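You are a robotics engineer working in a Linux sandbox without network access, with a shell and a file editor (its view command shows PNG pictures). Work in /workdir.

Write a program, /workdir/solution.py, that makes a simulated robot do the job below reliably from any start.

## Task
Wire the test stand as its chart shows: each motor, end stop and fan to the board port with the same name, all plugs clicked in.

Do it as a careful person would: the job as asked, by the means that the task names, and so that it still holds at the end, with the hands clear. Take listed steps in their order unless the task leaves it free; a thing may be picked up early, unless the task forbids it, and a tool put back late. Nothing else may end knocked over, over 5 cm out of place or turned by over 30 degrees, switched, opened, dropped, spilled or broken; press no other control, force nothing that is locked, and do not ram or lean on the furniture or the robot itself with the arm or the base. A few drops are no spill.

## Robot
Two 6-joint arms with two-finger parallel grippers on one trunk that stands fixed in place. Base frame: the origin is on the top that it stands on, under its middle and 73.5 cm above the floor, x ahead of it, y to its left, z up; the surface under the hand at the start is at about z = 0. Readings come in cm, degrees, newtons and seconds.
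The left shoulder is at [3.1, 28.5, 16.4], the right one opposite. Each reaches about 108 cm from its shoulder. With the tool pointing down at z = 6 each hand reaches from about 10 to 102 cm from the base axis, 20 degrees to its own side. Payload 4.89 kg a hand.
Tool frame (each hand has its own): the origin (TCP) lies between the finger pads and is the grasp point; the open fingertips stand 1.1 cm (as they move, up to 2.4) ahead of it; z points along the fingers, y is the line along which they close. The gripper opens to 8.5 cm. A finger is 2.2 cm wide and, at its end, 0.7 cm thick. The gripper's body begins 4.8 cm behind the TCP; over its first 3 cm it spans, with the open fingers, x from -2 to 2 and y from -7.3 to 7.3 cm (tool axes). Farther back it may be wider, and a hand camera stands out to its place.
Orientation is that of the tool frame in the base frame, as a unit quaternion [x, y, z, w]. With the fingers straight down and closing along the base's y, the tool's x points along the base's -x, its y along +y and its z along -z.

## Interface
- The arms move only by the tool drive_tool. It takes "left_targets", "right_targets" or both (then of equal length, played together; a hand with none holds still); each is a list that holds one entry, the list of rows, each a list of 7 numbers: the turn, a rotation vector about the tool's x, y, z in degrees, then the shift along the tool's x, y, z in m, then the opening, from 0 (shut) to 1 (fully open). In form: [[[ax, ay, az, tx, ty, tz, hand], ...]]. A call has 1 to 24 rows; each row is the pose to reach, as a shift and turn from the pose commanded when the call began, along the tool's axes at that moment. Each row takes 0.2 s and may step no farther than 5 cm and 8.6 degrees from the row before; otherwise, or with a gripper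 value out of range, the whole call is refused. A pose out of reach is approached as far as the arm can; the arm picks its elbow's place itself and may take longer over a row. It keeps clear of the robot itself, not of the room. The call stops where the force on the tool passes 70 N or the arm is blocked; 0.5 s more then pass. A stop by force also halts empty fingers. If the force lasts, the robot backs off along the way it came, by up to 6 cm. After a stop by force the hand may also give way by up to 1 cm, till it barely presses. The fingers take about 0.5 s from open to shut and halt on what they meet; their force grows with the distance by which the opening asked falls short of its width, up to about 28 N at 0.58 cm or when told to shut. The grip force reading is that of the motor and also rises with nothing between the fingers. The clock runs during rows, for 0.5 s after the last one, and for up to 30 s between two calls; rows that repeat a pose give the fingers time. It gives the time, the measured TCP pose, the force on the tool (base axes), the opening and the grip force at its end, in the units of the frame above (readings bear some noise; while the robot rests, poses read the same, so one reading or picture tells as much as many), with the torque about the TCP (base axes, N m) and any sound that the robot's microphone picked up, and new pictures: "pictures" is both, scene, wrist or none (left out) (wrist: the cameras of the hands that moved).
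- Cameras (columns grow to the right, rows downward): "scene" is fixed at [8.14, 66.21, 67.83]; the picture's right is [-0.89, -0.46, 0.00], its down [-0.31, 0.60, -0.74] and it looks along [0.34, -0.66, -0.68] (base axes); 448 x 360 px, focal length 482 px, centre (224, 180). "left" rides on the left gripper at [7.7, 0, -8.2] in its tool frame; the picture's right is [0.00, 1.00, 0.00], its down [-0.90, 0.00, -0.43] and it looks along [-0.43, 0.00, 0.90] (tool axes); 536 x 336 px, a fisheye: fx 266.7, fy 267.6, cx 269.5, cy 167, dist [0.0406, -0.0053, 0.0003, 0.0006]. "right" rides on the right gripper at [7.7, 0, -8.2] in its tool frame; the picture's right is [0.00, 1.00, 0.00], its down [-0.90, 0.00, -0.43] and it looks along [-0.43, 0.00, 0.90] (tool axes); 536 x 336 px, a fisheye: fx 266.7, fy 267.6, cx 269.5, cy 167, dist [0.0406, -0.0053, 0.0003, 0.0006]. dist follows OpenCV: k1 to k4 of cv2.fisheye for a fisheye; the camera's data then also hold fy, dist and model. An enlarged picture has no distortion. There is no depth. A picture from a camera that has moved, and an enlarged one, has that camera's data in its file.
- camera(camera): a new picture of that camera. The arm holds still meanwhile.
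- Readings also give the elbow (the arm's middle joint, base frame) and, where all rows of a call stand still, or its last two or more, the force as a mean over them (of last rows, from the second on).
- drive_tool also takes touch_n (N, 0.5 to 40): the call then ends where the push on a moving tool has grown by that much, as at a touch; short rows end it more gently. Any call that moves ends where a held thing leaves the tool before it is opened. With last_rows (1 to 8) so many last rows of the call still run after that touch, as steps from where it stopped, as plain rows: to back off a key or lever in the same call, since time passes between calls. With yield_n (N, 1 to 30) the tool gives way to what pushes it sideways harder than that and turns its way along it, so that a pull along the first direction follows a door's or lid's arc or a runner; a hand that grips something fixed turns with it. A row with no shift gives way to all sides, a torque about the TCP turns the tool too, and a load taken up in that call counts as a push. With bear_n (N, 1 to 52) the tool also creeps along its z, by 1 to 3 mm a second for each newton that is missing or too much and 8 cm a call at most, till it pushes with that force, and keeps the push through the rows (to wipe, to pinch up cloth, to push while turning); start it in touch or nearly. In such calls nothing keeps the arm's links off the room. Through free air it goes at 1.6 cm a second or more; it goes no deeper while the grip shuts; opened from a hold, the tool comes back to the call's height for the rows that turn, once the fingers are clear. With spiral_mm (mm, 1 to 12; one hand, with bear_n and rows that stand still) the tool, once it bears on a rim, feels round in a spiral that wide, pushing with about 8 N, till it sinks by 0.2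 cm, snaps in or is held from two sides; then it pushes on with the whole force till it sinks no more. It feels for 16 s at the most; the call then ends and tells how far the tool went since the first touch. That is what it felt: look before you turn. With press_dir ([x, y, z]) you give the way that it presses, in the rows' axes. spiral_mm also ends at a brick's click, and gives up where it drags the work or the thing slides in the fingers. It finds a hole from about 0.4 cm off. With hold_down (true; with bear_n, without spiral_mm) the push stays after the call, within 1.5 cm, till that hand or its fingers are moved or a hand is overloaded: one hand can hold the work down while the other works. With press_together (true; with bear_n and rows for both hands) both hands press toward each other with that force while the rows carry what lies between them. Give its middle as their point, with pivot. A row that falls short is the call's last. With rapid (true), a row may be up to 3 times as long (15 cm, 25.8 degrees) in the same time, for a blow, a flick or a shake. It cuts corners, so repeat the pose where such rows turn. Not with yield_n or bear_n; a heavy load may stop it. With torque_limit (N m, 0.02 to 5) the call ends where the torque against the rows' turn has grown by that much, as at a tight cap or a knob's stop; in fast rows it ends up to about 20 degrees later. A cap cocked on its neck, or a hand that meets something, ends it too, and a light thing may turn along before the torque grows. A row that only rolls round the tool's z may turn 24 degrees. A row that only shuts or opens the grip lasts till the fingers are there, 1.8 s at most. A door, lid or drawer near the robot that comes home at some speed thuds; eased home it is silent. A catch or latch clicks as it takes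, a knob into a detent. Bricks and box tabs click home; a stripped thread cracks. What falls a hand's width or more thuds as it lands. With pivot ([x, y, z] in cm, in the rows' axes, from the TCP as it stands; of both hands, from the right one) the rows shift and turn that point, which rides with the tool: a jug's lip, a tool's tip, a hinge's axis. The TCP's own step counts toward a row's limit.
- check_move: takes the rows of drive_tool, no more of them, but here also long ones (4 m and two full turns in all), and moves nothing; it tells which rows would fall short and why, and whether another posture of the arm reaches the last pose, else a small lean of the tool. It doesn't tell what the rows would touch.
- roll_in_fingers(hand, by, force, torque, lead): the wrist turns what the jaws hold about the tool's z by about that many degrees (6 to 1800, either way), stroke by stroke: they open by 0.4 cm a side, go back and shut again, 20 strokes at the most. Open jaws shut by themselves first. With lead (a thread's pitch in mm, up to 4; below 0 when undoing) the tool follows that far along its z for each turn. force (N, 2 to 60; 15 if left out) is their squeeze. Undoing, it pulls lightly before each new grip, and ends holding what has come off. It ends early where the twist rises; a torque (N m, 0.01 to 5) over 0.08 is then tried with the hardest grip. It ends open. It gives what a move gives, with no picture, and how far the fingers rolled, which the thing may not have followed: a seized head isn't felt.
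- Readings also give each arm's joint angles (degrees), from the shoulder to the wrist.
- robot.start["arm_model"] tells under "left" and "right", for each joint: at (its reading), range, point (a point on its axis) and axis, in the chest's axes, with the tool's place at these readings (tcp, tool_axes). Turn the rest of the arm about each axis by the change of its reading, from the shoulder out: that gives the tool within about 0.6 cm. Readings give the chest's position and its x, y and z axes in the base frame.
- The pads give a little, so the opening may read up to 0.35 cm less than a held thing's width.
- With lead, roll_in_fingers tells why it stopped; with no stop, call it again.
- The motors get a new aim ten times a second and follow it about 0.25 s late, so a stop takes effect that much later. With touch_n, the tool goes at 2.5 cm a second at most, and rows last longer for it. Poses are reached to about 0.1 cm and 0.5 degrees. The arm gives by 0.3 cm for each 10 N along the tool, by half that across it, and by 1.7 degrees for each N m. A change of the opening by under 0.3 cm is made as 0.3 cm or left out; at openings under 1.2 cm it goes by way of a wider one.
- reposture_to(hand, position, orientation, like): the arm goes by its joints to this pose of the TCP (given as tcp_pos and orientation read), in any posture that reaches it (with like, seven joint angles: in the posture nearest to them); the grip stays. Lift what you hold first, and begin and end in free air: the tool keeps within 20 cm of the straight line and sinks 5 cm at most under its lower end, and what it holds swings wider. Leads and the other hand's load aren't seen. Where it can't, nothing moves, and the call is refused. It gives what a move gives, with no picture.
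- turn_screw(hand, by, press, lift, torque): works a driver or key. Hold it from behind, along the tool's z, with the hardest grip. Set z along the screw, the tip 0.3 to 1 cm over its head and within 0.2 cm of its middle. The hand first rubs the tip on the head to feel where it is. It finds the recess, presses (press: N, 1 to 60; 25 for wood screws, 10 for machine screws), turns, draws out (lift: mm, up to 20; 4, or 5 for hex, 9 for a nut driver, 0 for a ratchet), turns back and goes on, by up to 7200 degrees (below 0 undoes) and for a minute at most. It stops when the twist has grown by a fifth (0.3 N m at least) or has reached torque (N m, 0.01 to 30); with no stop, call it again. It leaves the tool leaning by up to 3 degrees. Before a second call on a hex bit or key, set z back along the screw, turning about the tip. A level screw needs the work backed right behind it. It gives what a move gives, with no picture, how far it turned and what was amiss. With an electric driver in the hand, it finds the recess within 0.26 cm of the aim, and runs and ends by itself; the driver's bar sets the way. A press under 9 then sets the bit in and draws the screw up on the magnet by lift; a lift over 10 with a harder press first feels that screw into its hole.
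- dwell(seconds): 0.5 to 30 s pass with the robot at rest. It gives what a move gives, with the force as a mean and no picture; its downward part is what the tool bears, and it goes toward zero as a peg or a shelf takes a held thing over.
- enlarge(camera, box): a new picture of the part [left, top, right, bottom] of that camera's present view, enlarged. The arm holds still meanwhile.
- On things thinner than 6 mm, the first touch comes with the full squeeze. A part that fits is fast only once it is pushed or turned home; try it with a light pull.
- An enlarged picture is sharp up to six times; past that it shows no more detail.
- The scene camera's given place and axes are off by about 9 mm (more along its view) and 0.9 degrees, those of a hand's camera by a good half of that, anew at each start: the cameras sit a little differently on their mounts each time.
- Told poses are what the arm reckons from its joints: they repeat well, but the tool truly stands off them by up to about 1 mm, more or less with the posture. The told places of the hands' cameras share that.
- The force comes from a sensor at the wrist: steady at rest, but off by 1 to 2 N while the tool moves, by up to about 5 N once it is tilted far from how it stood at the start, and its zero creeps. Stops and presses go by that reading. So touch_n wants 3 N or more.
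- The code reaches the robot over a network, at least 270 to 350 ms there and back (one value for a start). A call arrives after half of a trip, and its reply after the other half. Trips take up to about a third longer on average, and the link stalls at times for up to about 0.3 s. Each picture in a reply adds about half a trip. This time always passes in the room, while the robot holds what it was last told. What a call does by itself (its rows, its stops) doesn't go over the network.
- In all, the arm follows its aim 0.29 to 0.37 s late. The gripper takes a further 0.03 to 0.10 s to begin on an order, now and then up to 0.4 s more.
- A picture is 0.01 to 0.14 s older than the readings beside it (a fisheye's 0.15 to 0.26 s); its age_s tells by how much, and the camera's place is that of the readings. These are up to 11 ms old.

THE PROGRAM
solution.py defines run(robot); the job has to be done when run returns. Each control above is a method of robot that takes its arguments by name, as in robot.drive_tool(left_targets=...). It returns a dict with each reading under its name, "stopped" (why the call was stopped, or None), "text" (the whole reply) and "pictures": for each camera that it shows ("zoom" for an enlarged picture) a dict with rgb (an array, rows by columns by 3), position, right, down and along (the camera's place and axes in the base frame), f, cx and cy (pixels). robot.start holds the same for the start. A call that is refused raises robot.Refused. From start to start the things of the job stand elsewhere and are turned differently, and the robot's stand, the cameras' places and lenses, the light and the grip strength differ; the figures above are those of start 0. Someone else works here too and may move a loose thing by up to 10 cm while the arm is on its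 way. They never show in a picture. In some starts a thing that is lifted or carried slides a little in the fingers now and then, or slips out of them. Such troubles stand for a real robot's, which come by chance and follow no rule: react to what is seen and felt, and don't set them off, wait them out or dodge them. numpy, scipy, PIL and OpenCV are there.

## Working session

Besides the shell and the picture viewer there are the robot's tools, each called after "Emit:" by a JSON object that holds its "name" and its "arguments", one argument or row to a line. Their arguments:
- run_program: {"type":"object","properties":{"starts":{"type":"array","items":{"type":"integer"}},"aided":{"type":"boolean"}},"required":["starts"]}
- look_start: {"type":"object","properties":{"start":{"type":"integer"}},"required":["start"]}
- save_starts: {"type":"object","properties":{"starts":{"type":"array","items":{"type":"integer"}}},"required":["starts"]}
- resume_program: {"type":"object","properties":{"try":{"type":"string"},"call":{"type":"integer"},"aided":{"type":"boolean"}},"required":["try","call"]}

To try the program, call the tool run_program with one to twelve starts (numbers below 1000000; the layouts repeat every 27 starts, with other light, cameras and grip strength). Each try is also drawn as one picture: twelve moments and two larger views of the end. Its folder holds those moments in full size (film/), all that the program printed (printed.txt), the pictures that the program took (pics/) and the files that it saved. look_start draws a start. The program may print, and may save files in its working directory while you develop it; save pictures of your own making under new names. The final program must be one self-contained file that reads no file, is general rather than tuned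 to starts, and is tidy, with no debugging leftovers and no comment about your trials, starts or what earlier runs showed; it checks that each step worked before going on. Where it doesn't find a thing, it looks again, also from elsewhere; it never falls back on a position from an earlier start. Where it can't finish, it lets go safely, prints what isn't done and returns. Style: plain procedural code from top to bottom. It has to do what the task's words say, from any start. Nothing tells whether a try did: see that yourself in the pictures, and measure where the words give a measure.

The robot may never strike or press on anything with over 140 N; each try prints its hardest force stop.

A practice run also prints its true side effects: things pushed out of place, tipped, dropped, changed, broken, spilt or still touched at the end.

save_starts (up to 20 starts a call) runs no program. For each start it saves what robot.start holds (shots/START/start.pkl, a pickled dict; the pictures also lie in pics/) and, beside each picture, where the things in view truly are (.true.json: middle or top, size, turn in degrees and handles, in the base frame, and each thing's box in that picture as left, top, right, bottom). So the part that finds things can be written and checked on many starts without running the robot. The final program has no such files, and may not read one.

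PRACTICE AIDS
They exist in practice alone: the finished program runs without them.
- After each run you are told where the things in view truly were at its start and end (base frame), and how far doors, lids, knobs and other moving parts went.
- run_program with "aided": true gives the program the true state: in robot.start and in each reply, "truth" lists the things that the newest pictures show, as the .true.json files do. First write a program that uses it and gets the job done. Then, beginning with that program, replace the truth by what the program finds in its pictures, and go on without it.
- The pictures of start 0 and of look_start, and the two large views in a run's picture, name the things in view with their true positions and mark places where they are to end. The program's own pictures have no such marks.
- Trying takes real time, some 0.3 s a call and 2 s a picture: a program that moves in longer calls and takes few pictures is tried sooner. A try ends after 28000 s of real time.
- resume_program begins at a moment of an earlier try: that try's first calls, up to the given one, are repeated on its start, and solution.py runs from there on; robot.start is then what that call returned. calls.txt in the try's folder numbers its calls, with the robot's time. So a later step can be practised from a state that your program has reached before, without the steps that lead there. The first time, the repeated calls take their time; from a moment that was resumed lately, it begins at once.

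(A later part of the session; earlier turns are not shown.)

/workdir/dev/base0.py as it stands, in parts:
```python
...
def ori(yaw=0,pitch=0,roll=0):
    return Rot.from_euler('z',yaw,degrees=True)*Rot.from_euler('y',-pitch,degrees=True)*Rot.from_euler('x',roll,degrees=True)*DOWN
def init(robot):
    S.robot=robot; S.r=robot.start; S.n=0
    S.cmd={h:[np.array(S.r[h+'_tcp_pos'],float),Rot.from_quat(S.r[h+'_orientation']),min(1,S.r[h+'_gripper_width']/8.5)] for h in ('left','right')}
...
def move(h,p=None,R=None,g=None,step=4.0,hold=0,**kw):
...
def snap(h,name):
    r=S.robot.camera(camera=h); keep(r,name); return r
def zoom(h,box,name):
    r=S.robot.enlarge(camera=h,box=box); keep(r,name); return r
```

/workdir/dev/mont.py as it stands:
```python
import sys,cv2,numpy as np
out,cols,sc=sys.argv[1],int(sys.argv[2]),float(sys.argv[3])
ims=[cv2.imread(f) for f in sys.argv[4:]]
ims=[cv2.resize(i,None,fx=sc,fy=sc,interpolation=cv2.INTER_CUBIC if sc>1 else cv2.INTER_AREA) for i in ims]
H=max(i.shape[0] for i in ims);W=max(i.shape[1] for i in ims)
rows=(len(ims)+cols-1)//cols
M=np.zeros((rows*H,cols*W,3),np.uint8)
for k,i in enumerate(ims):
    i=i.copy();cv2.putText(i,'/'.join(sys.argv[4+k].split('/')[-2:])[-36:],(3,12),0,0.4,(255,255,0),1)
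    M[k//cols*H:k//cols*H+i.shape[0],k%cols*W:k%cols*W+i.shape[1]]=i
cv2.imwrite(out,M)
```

View /workdir/v/a.png

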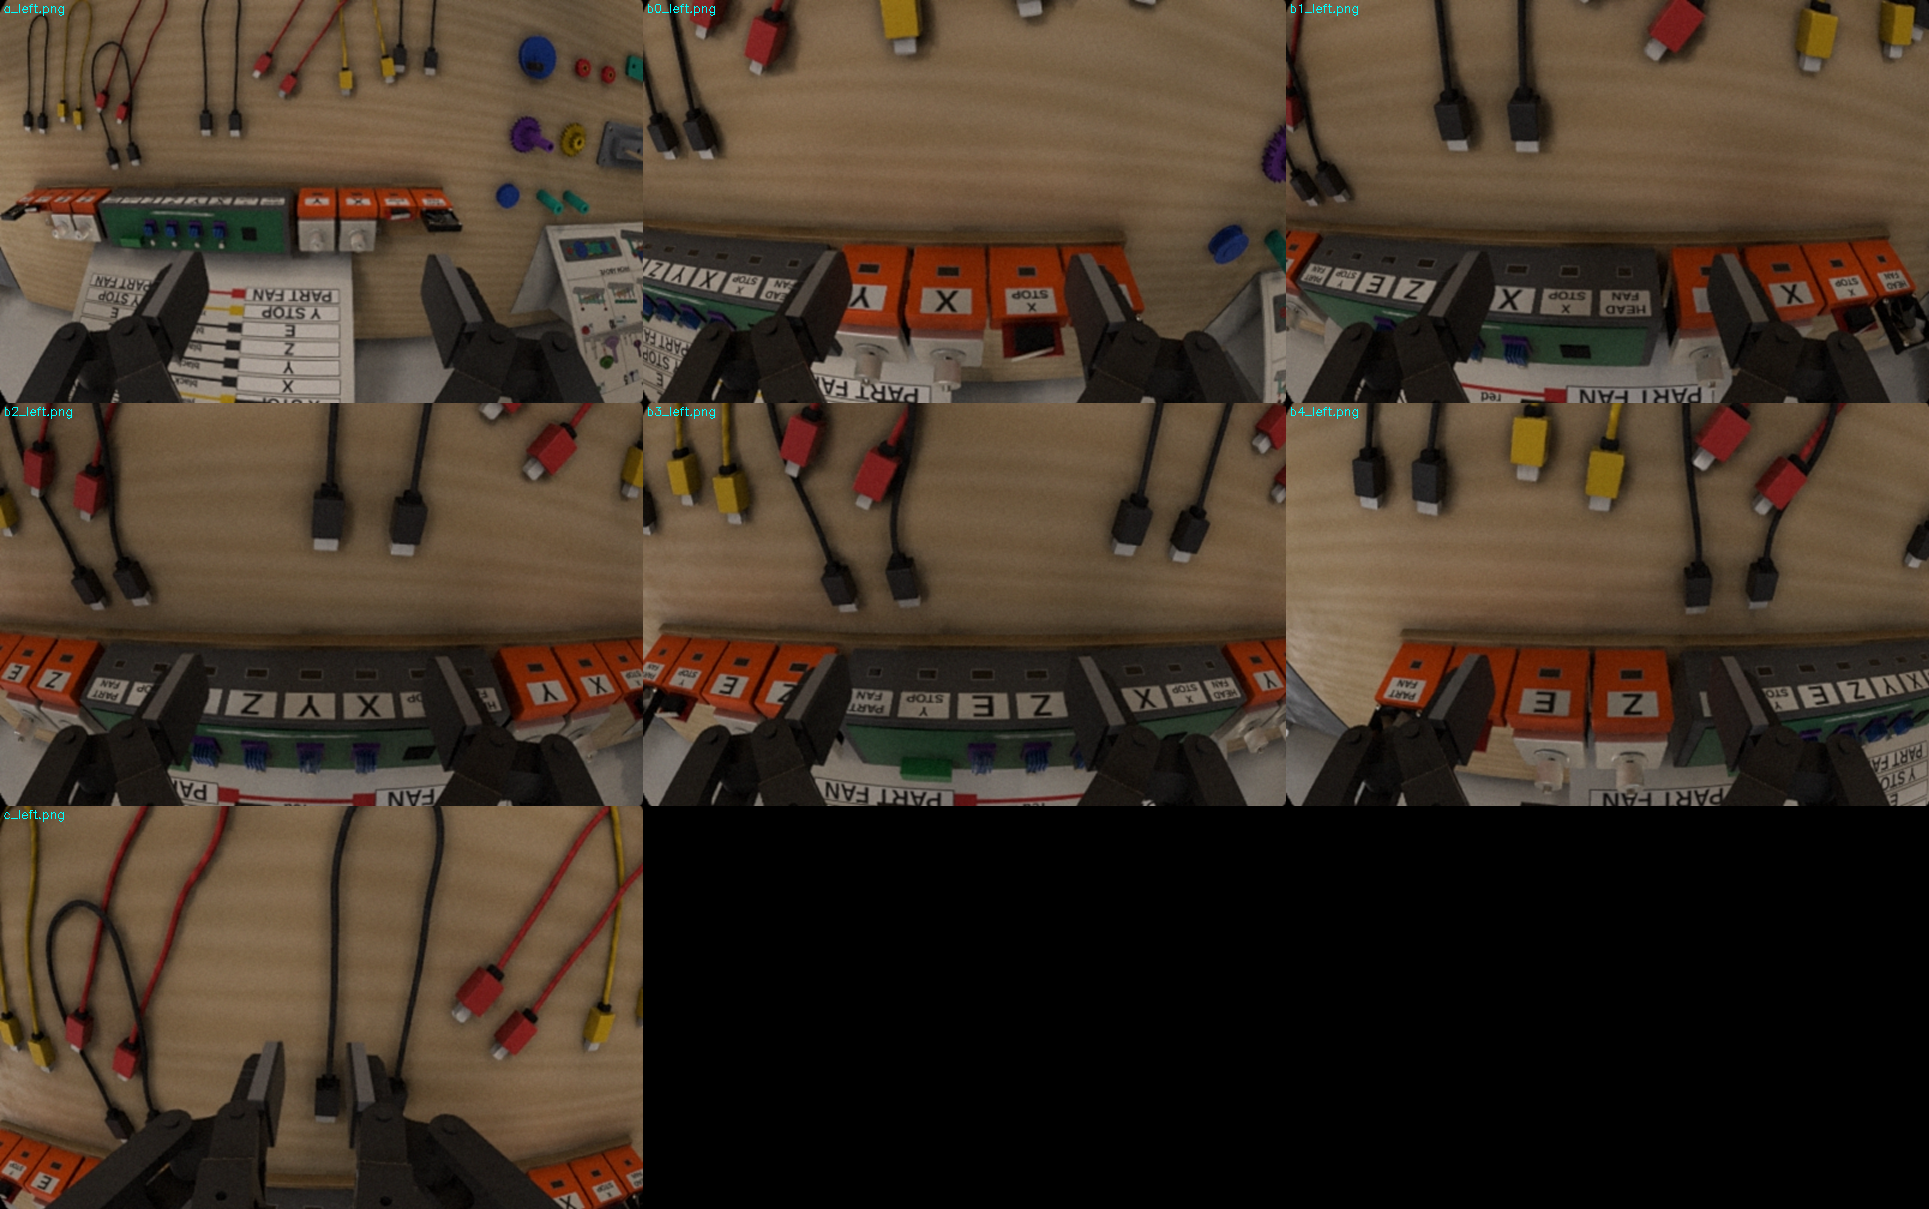

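View /workdir/v/b.png

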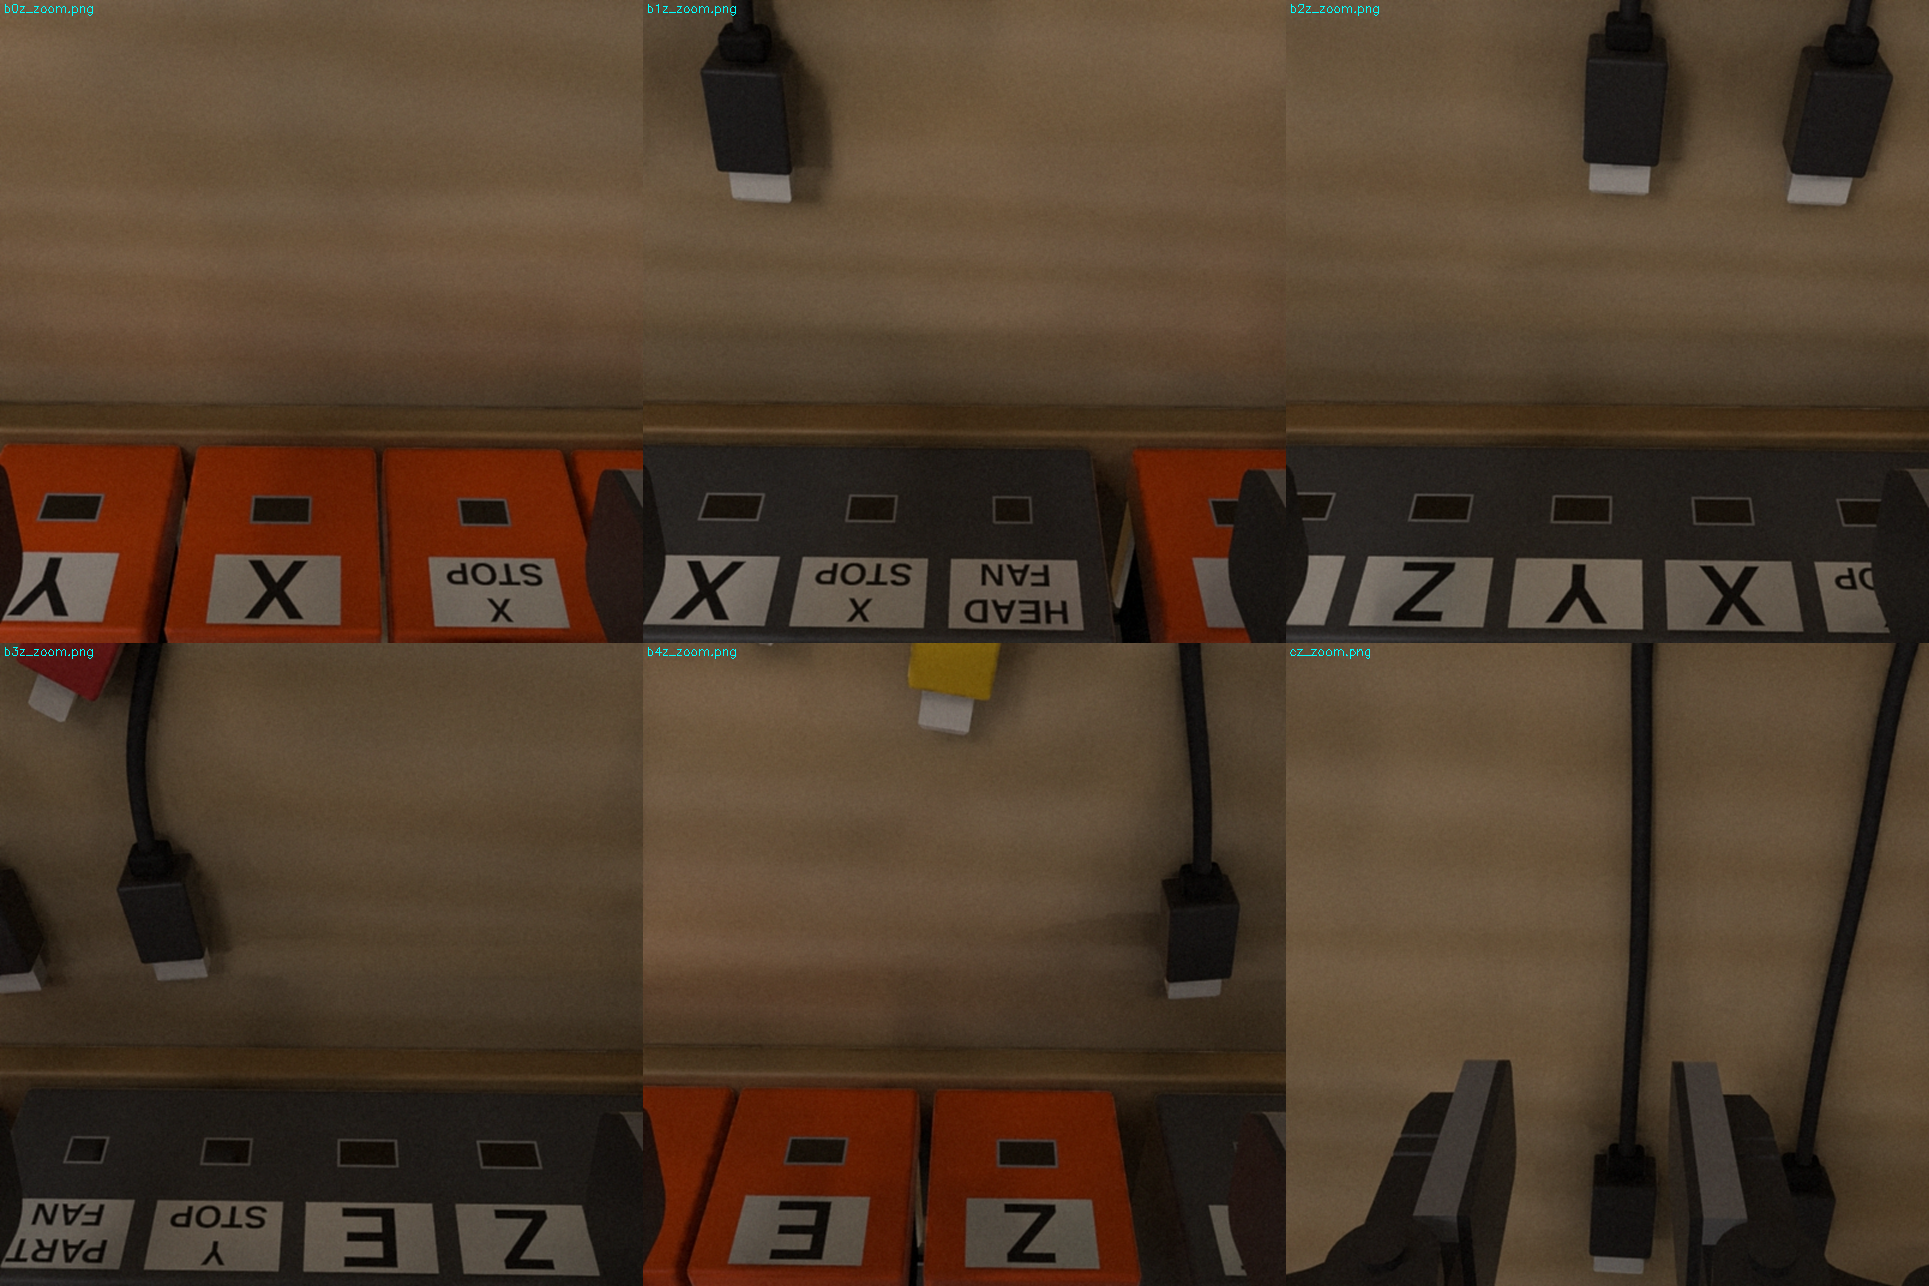

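```bash
cd /workdir; cat >> dev/base0.py <<'EOF'
CAM_P=np.array([7.7,0,-8.2]); CAM_A=np.array([-0.429,0,0.9033])
def aim(h,pt,dist,R,g=None):
    move(h,np.array(pt)-R.apply(CAM_P+dist*CAM_A),R,g)
def sq(cx,cy,s): return [int(cx-s/2),int(cy-s/2),int(cx+s/2),int(cy+s/2)]
EOF
cat dev/base0.py > solution.py; cat >> solution.py <<'EOF'
def run(robot):
    init(robot)
    move('right',[35,-38,32],ori())
    move('left',[30,10,20],ori())
    k=0
    for y,yaw,pitch,roll,dist in [(0,0,35,0,20),(0,25,30,0,20),(0,-25,30,0,20),(0,0,5,0,20),(0,0,15,25,22),(0,0,15,-25,22),(0,0,35,0,30),
        (7,0,35,0,20),(14,0,35,0,20),(22,0,35,0,20),(-7,0,35,0,20),(-14,0,35,0,20),(-22,0,35,0,20)]:
        aim('left',[45,y,3.5],dist,ori(yaw,pitch,roll))
        zoom('left',sq(269,167,200),f's{k:02d}'); snap('left',f's{k:02d}'); k+=1
    k=0
    for pt,yaw,pitch,roll in [([35,2.4,0.6],0,-25,0),([35,2.4,0.6],0,20,0),([35,2.4,0.6],80,20,0),([35,2.4,0.6],120,10,0),([29.5,9.5,.6],0,-25,0),([29.5,9.5,.6],80,20,0),([29.5,9.5,.6],130,20,0)]:
        aim('left',pt,19,ori(yaw,pitch,roll))
        zoom('left',sq(269,167,110),f'p{k:02d}'); k+=1
    move('left',[22,0,12],ori())
    for g in (1,0.6,0.3,0.165,0):
        move('left',g=g,hold=3)
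        snap('left',f'g{g}'); zoom('left',sq(269,255,160),f'g{g}')
EOF
```

```text
(no output)
```

Emit:
{"name": "run_program", "arguments": {
  "starts": [0]
}}

```text
start 0: the program ran to its end; ended at 83 s after 71 calls; force stops 0; side effects: none; picture: runs/005_start0/film.png
truly, at the start (base frame, cm): red fan lead middle [21.6, 14.7, 0.4]; red lead plug middle [30.6, 10.9, 0.6], turned -123.0 degrees; red lead plug middle [28.2, 8.0, 0.6], turned -124.0 degrees; yellow end stop lead middle [22.9, -19.2, 0.2]; yellow lead plug middle [32.8, -19.9, 0.6], turned -99.0 degrees; yellow lead plug middle [31.2, -23.0, 0.6], turned -101.0 degrees; black motor lead middle [25.6, 2.9, 0.2]; black lead plug middle [35.1, 4.3, 0.6], turned -93.0 degrees; black lead plug middle [34.9, 0.5, 0.6], turned -93.0 degrees; black motor lead middle [17.9, 25.9, 0.2]; black lead plug middle [27.4, 27.6, 0.6], turned -91.0 degrees; black lead plug middle [27.3, 23.8, 0.6], turned -91.0 degrees; black motor lead middle [29.6, -13.3, 0.4]; black lead plug middle [38.6, -11.1, 0.6], turned -84.0 degrees; black lead plug middle [39.0, -14.9, 0.6], turned -84.0 degrees; black motor lead middle [23.1, -27.8, 0.2]
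truly, at the end (base frame, cm): red fan lead middle [21.6, 14.7, 0.4]; red lead plug middle [30.6, 10.9, 0.6], turned -123.0 degrees; red lead plug middle [28.2, 8.0, 0.6], turned -124.0 degrees; yellow end stop lead middle [22.9, -19.2, 0.2]; yellow lead plug middle [32.8, -19.9, 0.6], turned -99.0 degrees; yellow lead plug middle [31.2, -23.0, 0.6], turned -101.0 degrees; black motor lead middle [25.6, 2.9, 0.2]; black lead plug middle [35.1, 4.3, 0.6], turned -93.0 degrees; black lead plug middle [34.9, 0.5, 0.6], turned -93.0 degrees; black motor lead middle [17.9, 25.9, 0.2]; black lead plug middle [27.4, 27.6, 0.6], turned -91.0 degrees; black lead plug middle [27.3, 23.8, 0.6], turned -91.0 degrees; black motor lead middle [29.6, -13.3, 0.4]; black lead plug middle [38.6, -11.1, 0.6], turned -84.0 degrees; black lead plug middle [39.0, -14.9, 0.6], turned -84.0 degrees; black motor lead middle [23.1, -27.8, 0.2]
22  0.09 -0.07] F [0.3, 0.7, 0.8] T [-0.09, 0.08, -0.07] w 8.51 gf 0.2
t=31.9 left cmd [38.62 22.   11.08] got [38.61 21.98 11.12] rot [-0.22  0.09 -0.07] F [0.5, 0.6, 0.9] T [-0.08, 0.09, -0.08] w 8.51 gf 0.0
t=35.4 left cmd [38.62 -7.   11.08] got [38.57 -7.   11.1 ] rot [0.11 0.09 0.03] F [0.2, 0.6, 0.9] T [-0.08, 0.07, -0.08] w 8.51 gf 0.1
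t=37.7 left cmd [ 38.62 -14.    11.08] got [ 38.55 -14.01  11.02] rot [0.11 0.09 0.03] F [0.4, 0.7, 1.0] T [-0.08, 0.12, -0.07] w 8.51 gf 0.1
t=40.0 left cmd [ 38.62 -22.    11.08] got [ 38.54 -21.98  11.08] rot [0.11 0.09 0.03] F [0.0, 0.7, 0.9] T [-0.1, 0.06, -0.07] w 8.51 gf 0.2
t=43.5 left cmd [38.38  2.4   8.91] got [38.31  2.41  8.98] rot [-0.5   0.07 -0.12] F [-0.7, -1.2, -0.2] T [0.15, -0.06, -0.11] w 8.51 gf 0.1
t=46.3 left cmd [31.51  2.4   8.87] got [31.54  2.43  8.93] rot [ 0.15  0.08 -0.21] F [0.3, 0.6, 0.4] T [-0.06, 0.04, -0.05] w 8.51 gf 0.0
t=50.0 left cmd [34.39 -1.04  8.87] got [34.38 -1.08  8.92] rot [-0.12  0.04  0.03] F [-0.1, -0.9, -0.9] T [0.13, -0.04, -0.04] w 8.51 gf 0.0
t=52.7 left cmd [36.    0.67  9.35] got [35.98  0.64  9.37] rot [-0.19  0.05 -0.12] F [-0.5, -1.1, -0.8] T [0.15, -0.06, -0.04] w 8.51 gf 0.0
t=57.3 left cmd [32.88  9.5   8.91] got [32.87  9.49  8.94] rot [-0.14 -0.04 -0.09] F [-0.6, -1.5, -0.6] T [0.17, -0.02, -0.13] w 8.51 gf 0.0
t=61.2 left cmd [28.89  6.06  8.87] got [28.85  6.05  8.86] rot [ 0.1  -0.19 -0.17] F [1.0, -0.6, -0.6] T [0.08, 0.13, 0.01] w 8.51 gf 0.1
t=64.0 left cmd [31.74  6.83  8.87] got [31.75  6.81  8.91] rot [ 0.29 -0.04 -0.15] F [-0.1, -1.7, -0.9] T [0.21, 0.01, -0.08] w 8.51 gf 0.1
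t=68.9 left cmd [22.  0. 12.] got [ 2.195e+01 -1.000e-02  1.199e+01] rot [-0.11 -0.23  0.  ] F [-0.2, 0.4, 0.0] T [-0.04, -0.02, -0.01] w 8.51 gf 0.0
t=70.6 left cmd [22.  0. 12.] got [2.197e+01 1.000e-02 1.198e+01] rot [-0.11 -0.23  0.11] F [-0.2, 0.5, -0.1] T [-0.05, -0.02, -0.01] w 8.51 gf 0.0
t=73.5 left cmd [22.  0. 12.] got [2.197e+01 1.000e-02 1.198e+01] rot [-0.11 -0.23  0.11] F [-0.1, 0.3, -0.3] T [-0.04, 0.0, -0.01] w 5.13 gf 0.0
t=76.5 left cmd [22.  0. 12.] got [2.197e+01 1.000e-02 1.198e+01] rot [-0.11 -0.23  0.11] F [-0.2, 0.2, -0.1] T [-0.03, -0.01, -0.01] w 2.51 gf 0.1
t=79.4 left cmd [22.  0. 12.] got [2.197e+01 1.000e-02 1.198e+01] rot [-0.11 -0.23  0.11] F [-0.1, 0.4, 0.1] T [-0.05, -0.01, -0.01] w 1.44 gf 0.1
t=82.3 left cmd [22.  0. 12.] got [2.197e+01 1.000e-02 1.198e+01] rot [-0.11 -0.23  0.11] F [-0.1, 0.3, 0.0] T [-0.03, 0.0, -0.01] w 0.0 gf 20.5
```

```bash
cd /workdir/runs/005_start0; python3 ../../dev/mont.py ../../v/a.png 4 0.9 s??_zoom.png;  python3 ../../dev/mont.py ../../v/b.png 4 0.9 p??_zoom.png g*_zoom.png
```

```text
(no output)
```

View /workdir/v/a.png

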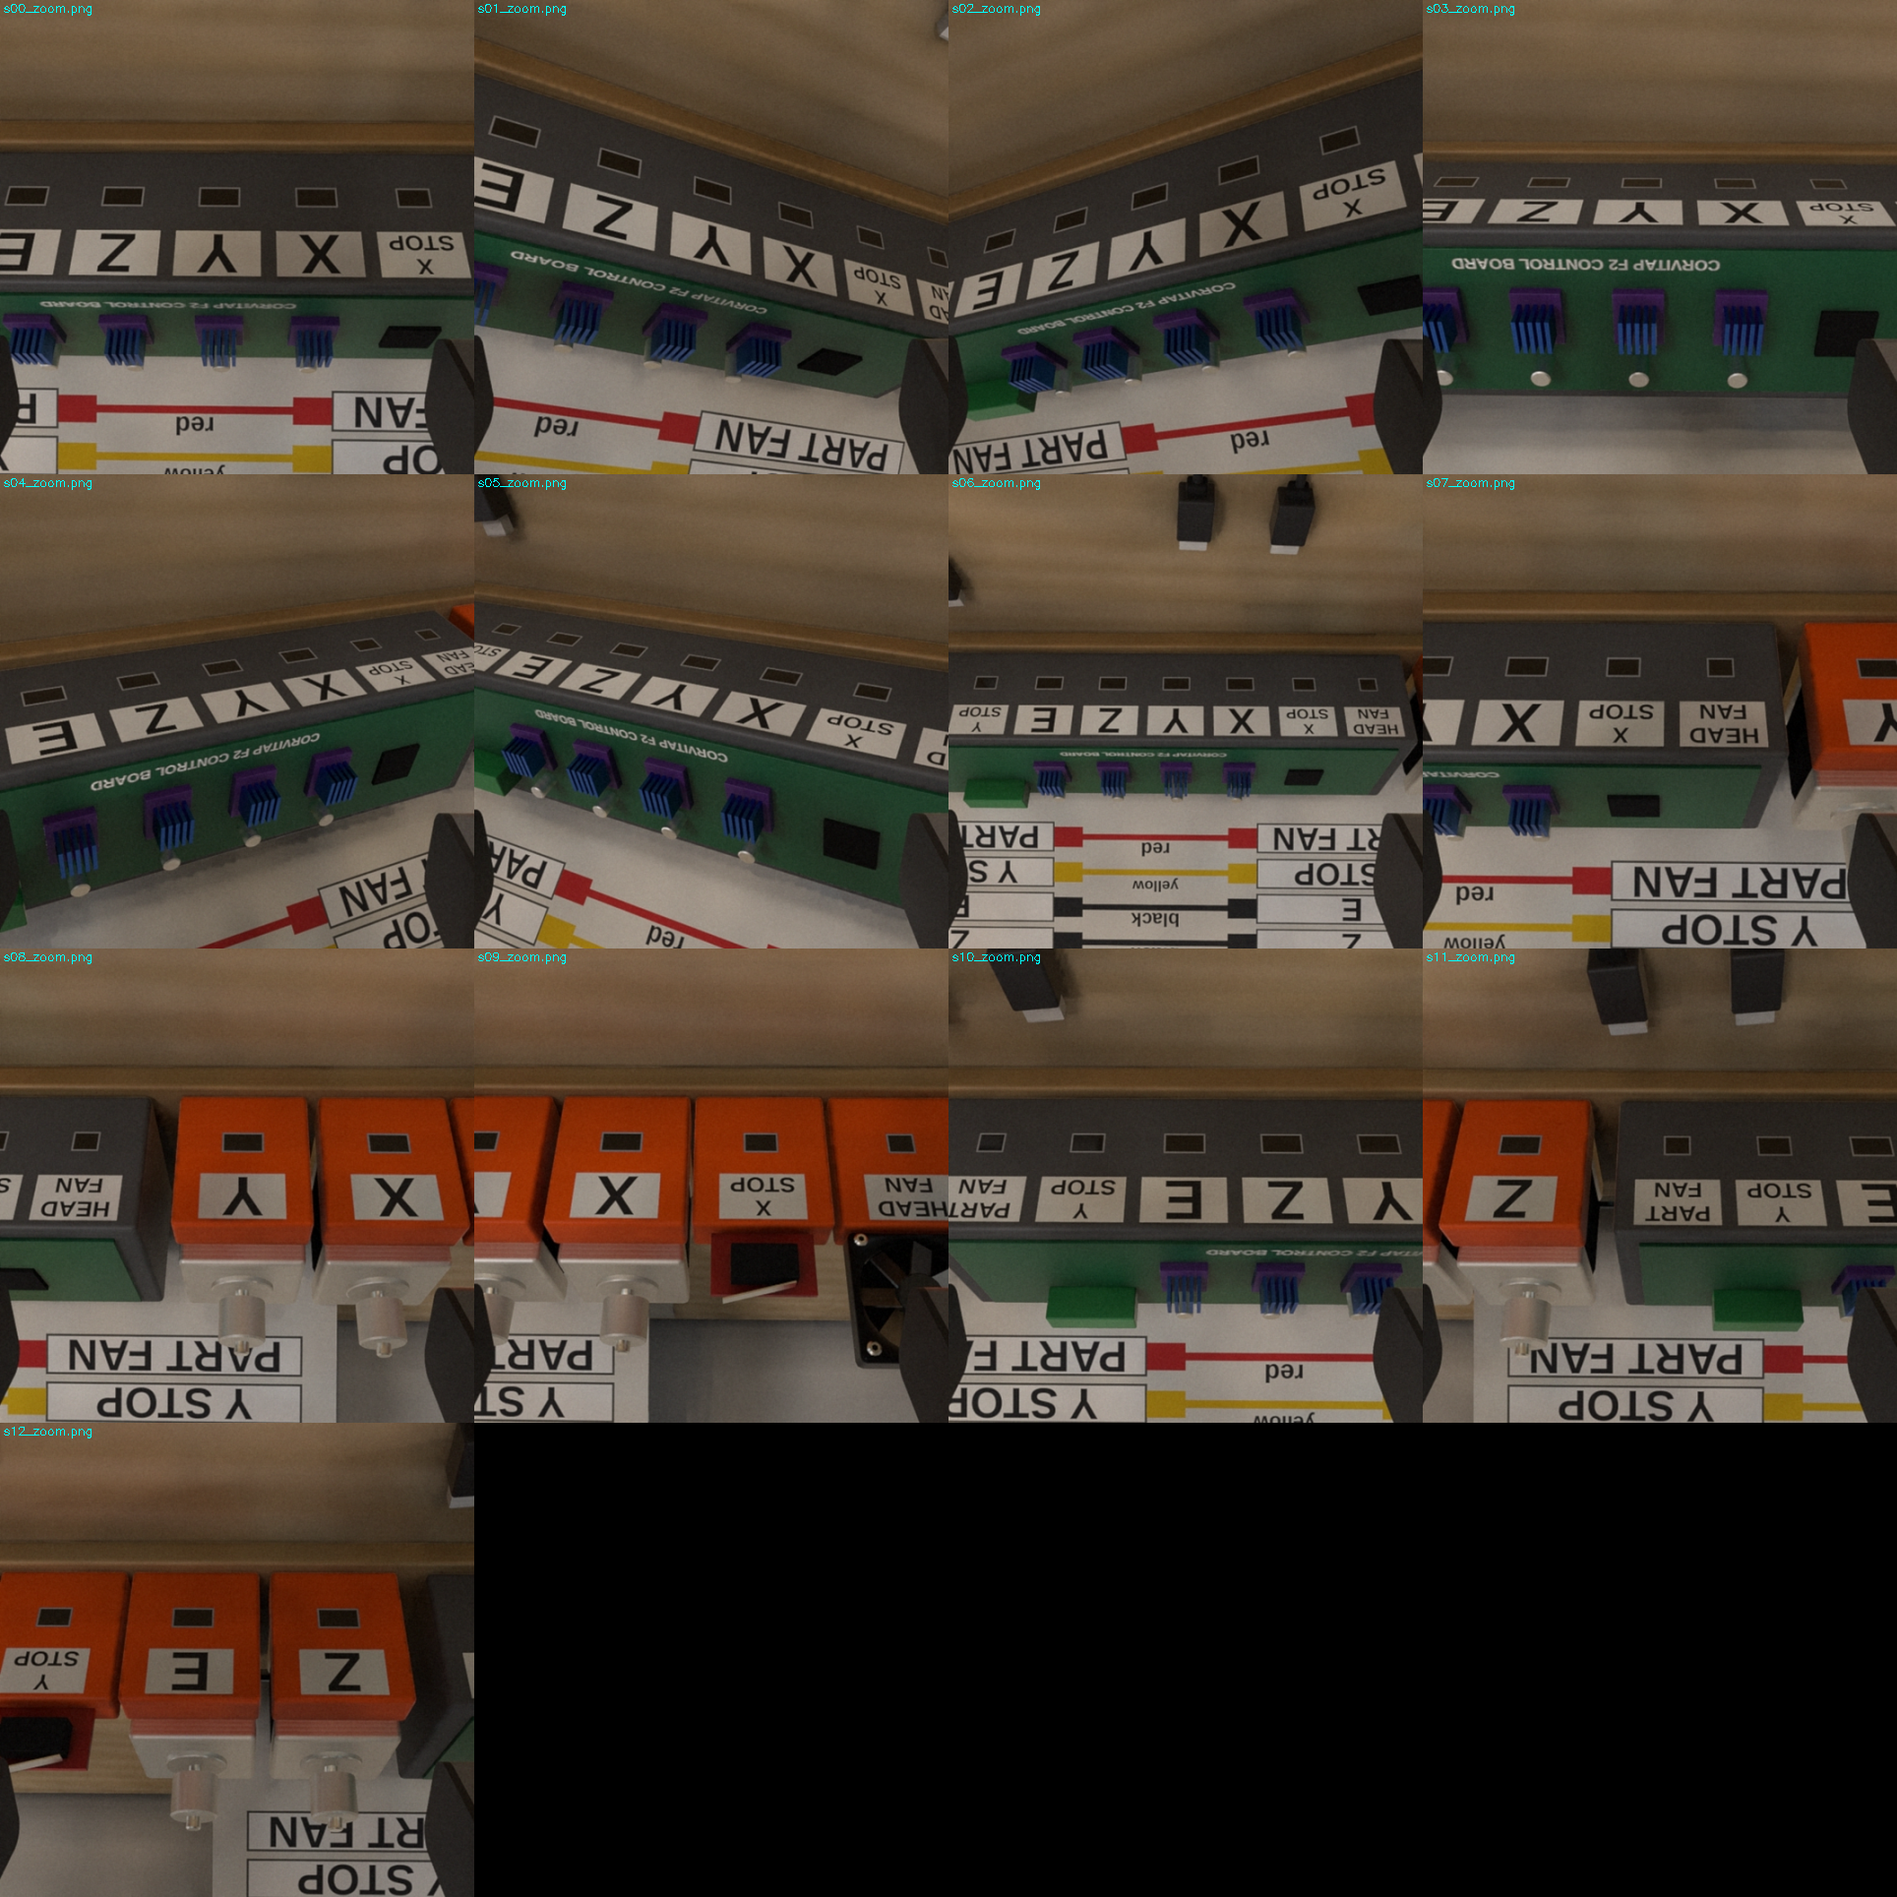

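View /workdir/v/b.png

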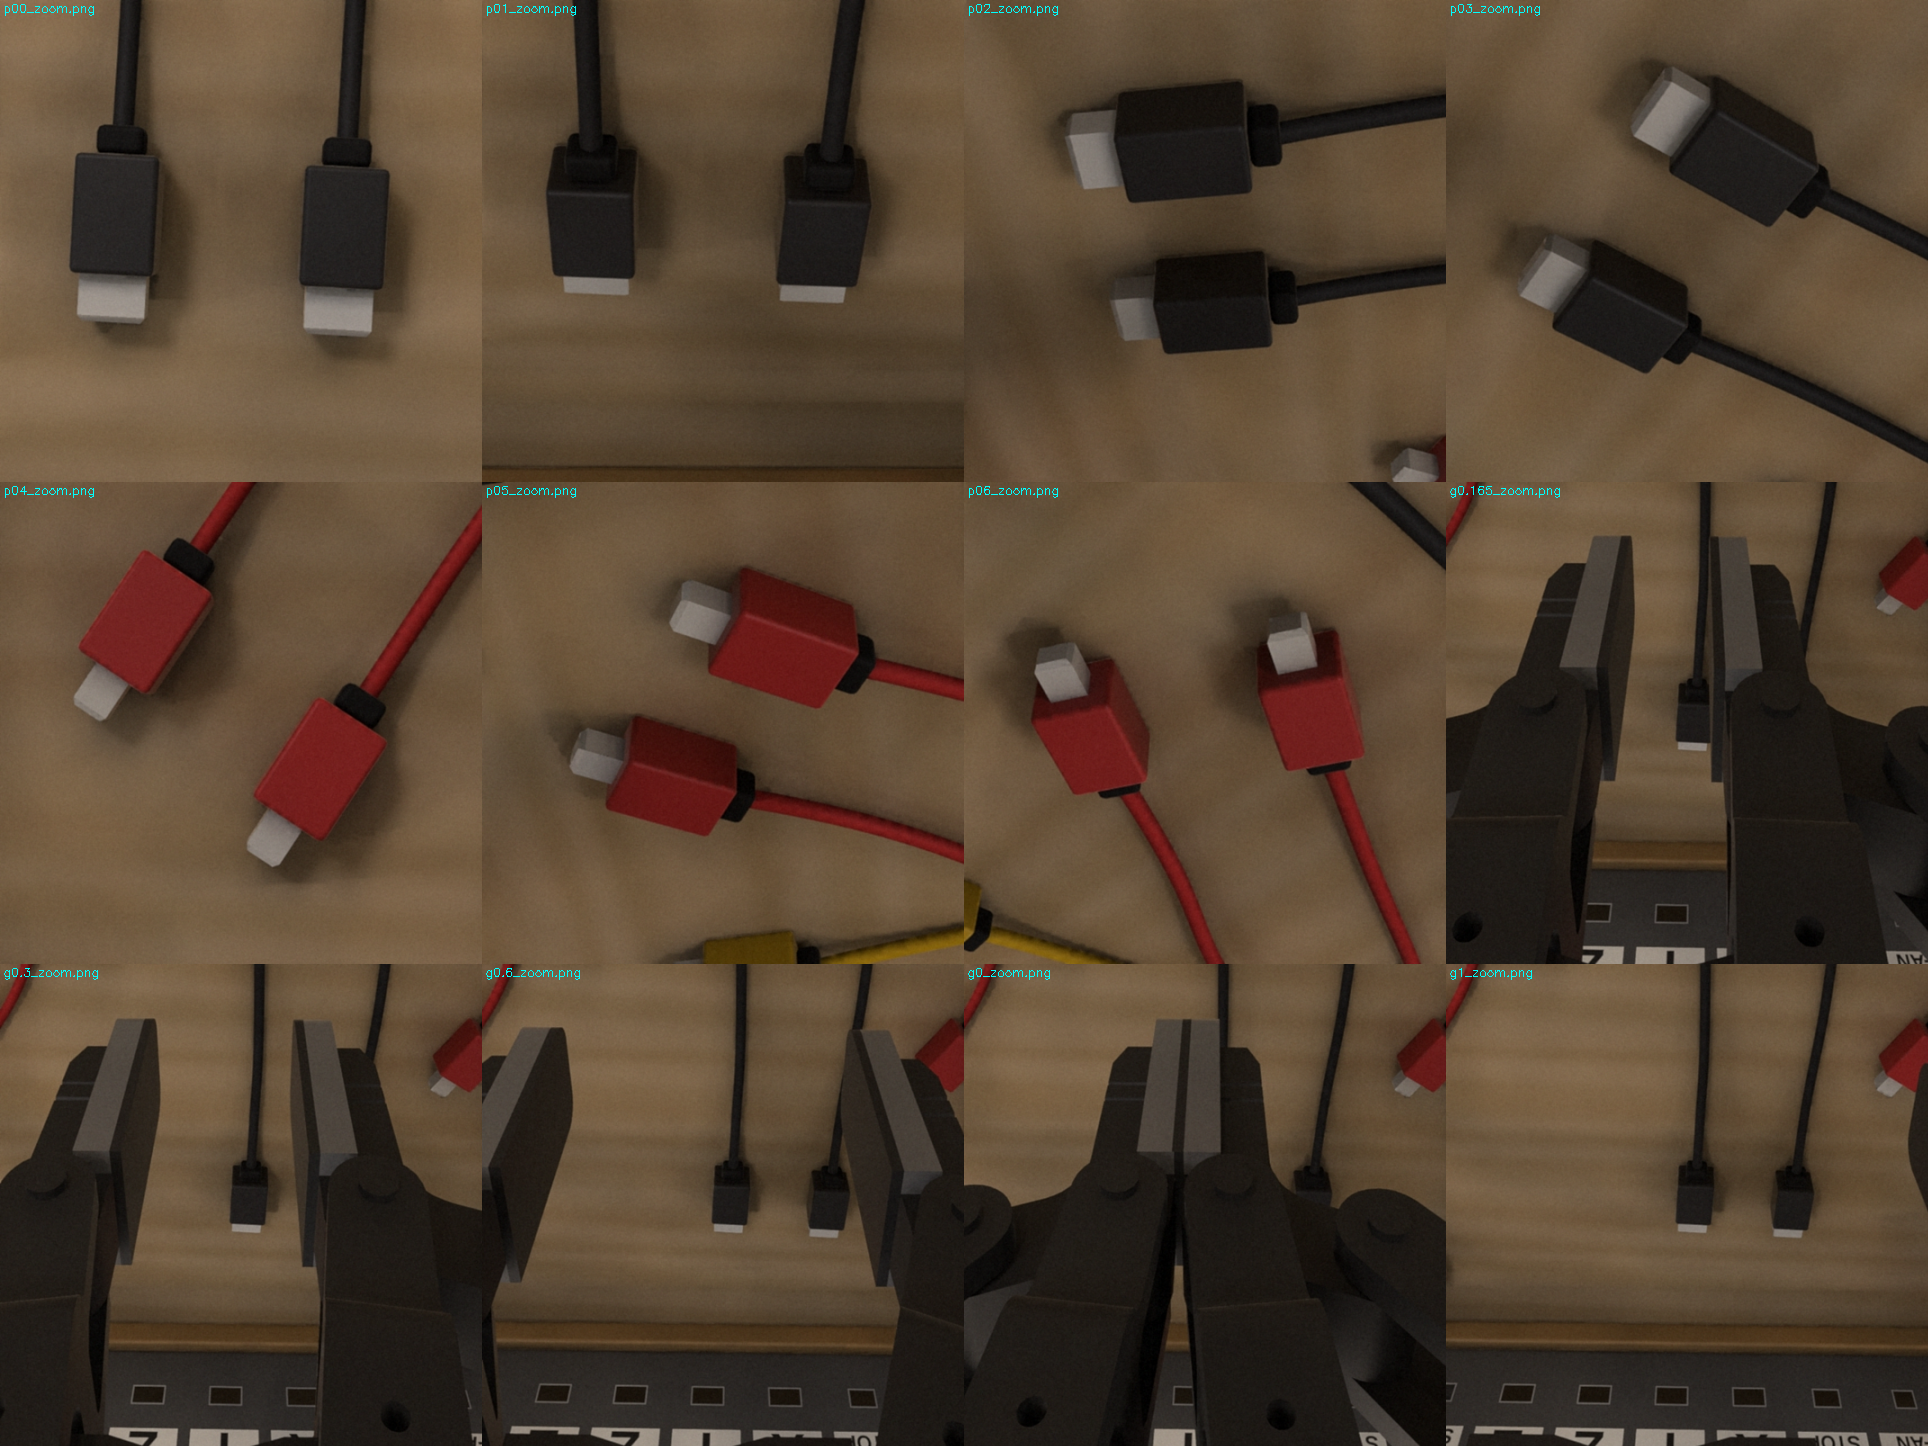

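```bash
cd /workdir; cat > dev/geo.py <<'EOF'
import numpy as np, cv2, pickle
from scipy.spatial.transform import Rotation as Rot
from scipy.optimize import least_squares
from scipy import ndimage as ndi
def load(f): return pickle.load(open(f,'rb'))['pic']
def axes(p):
    A=np.array([p['right'],p['down'],p['along']]).T
    u,_,v=np.linalg.svd(A); return u@v
def proj(p,X,he=np.zeros(6)):
    A=axes(p); c=p['position']+A@he[:3]; A=A@Rot.from_rotvec(he[3:]).as_matrix()
    Y=(np.asarray(X)-c)@A
    if p.get('model')=='fisheye':
        r=np.hypot(Y[...,0],Y[...,1])+1e-9; th=np.arctan2(r,Y[...,2]); k=p['dist']
        td=th*(1+k[0]*th**2+k[1]*th**4+k[2]*th**6+k[3]*th**8)
        return np.stack([p['cx']+p['f']*td*Y[...,0]/r,p['cy']+p['fy']*td*Y[...,1]/r],-1)
    return np.stack([p['cx']+p['f']*Y[...,0]/Y[...,2],p['cy']+p['f']*Y[...,1]/Y[...,2]],-1)
def warp(p,X,he=np.zeros(6)):
    uv=proj(p,X,he).astype(np.float32)
    return cv2.remap(p['rgb'],uv[...,0],uv[...,1],cv2.INTER_LINEAR)
EOF
cat > dev/t1.py <<'EOF'
from geo import *
D='../runs/005_start0/'
for n in ['s00','g1','p00']:
    p=load(D+n+'_zoom.pkl'); print({k:v for k,v in p.items() if k!='rgb'})
p=load(D+'g1_left.pkl'); print({k:v for k,v in p.items() if k!='rgb'})
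ys=np.arange(10,-10,-0.02); zs=np.arange(7,-0.5,-0.02)
out=[]
for n in ['s00','s01','s03','s06']:
    p=load(D+n+'_zoom.pkl')
    Y,Z=np.meshgrid(ys,zs)
    im=warp(p,np.stack([Y*0+45.5,Y,Z],-1))[:,:,::-1].copy()
    for z in range(7): cv2.line(im,(0,int((7-z)*50)),(30,int((7-z)*50)),(0,255,0))
    for y in range(-9,10): cv2.line(im,(int((10-y)*50),0),(int((10-y)*50),20+20*(y==0)),(0,255,0))
    out.append(im)
cv2.imwrite('../v/a.png',np.vstack(out))
EOF
cd dev; python3 t1.py
```

```text
{'position': array([ 2.758e+01, -2.000e-02,  1.342e+01]), 'right': array([ 0.0026,  1.    , -0.0015]), 'down': array([ 0.4969, -0.    ,  0.8679]), 'along': array([ 0.8679, -0.0029, -0.4969]), 'f': 655.4, 'cx': 269.2, 'cy': 267.8, 'age_s': 0.228}
{'position': array([14.25, -0.07, 20.15]), 'right': array([-3.6e-03,  1.0e+00,  3.0e-04]), 'down': array([0.9015, 0.0031, 0.433 ]), 'along': array([ 0.4329,  0.0018, -0.9015]), 'f': 760.3, 'cx': 269.6, 'cy': -23.1, 'age_s': 0.253}
{'position': array([34.8 ,  2.4 , 19.64]), 'right': array([ 0.0024,  1.    , -0.0031]), 'down': array([ 1.    , -0.0023,  0.0074]), 'along': array([ 0.0074, -0.0031, -1.    ]), 'f': 1267.8, 'cx': 270.5, 'cy': 267.8, 'age_s': 0.239}
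{'position': array([14.25, -0.07, 20.15]), 'right': array([-3.6e-03,  1.0e+00,  3.0e-04]), 'down': array([0.9015, 0.0031, 0.433 ]), 'along': array([ 0.4329,  0.0018, -0.9015]), 'f': 266.7, 'cx': 269.5, 'cy': 167.0, 'fy': 267.6, 'dist': array([ 0.0406, -0.0053,  0.0003,  0.0006]), 'model': 'fisheye', 'age_s': 0.236}
```

View /workdir/v/a.png

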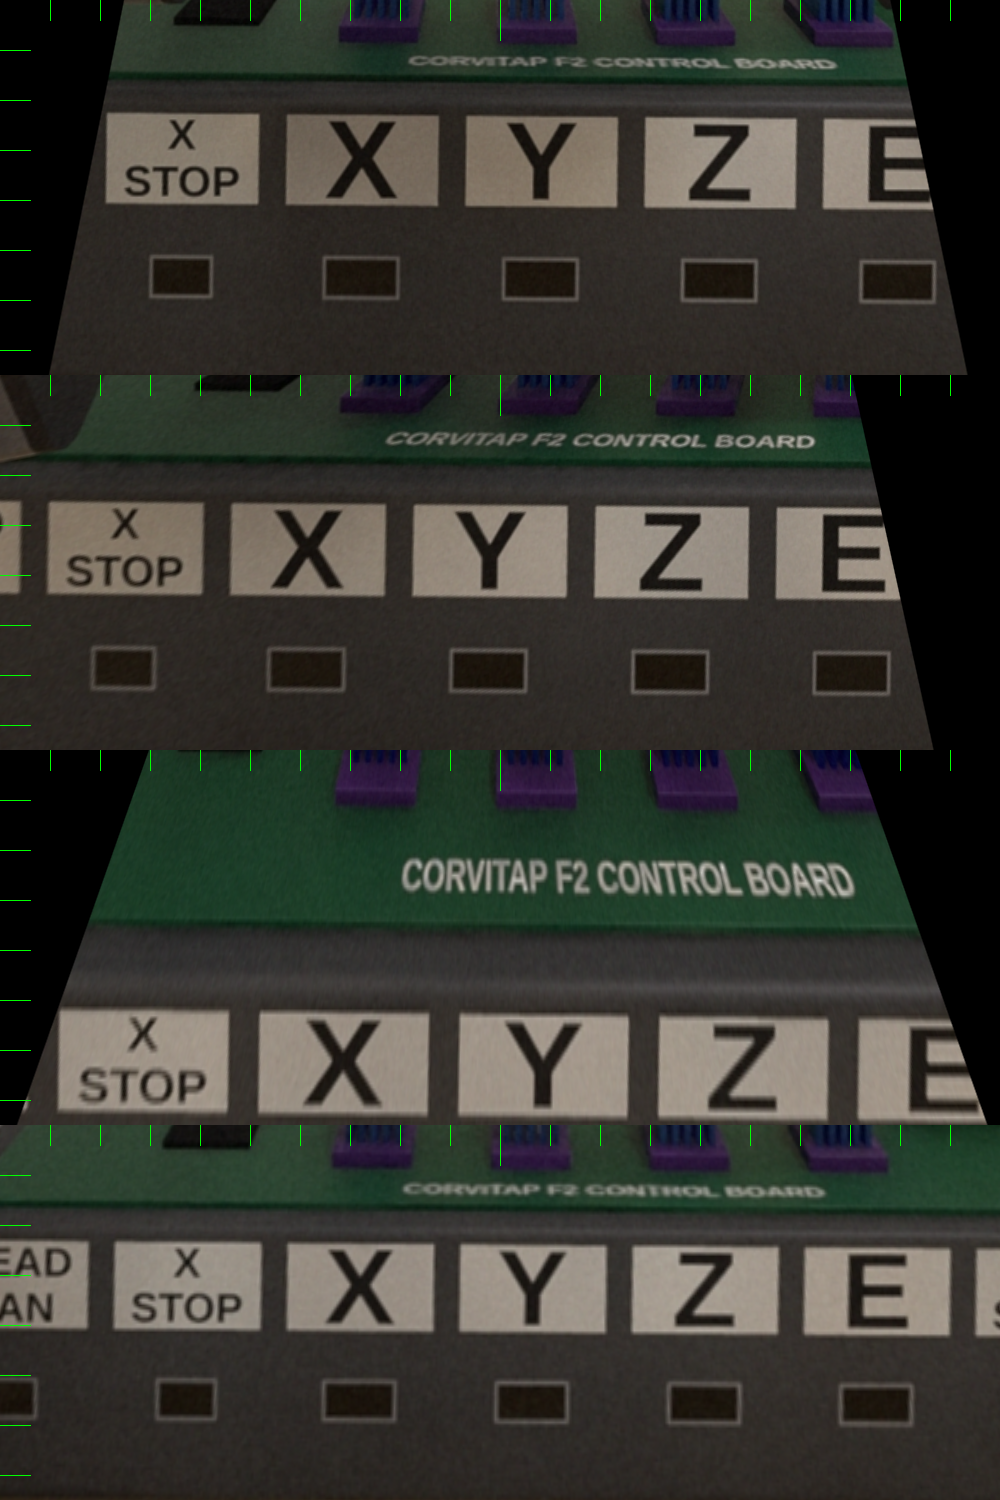

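```bash
cd /workdir/dev; cat > t2.py <<'EOF'
from geo import *
D='../runs/005_start0/'
ys=np.arange(34,-36,-0.04); zs=np.arange(7,-0.5,-0.04)
out=[]
Y,Z=np.meshgrid(ys,zs)
for n in ['s00','s01','s03','s06','s08','s09','s11','s12']:
    p=load(D+n+'_left.pkl')
    im=warp(p,np.stack([Y*0+43.7,Y,Z],-1))[:,:,::-1].copy()
    for z in range(7): cv2.line(im,(0,int((7-z)*25)),(30,int((7-z)*25)),(0,255,0))
    for y in range(-35,34): cv2.line(im,(int((34-y)*25),0),(int((34-y)*25),10+10*(y%5==0)+20*(y==0)),(0,255,0))
    out.append(im)
cv2.imwrite('../v/a.png',np.vstack(out))
EOF
python3 t2.py
```

```text
(no output)
```

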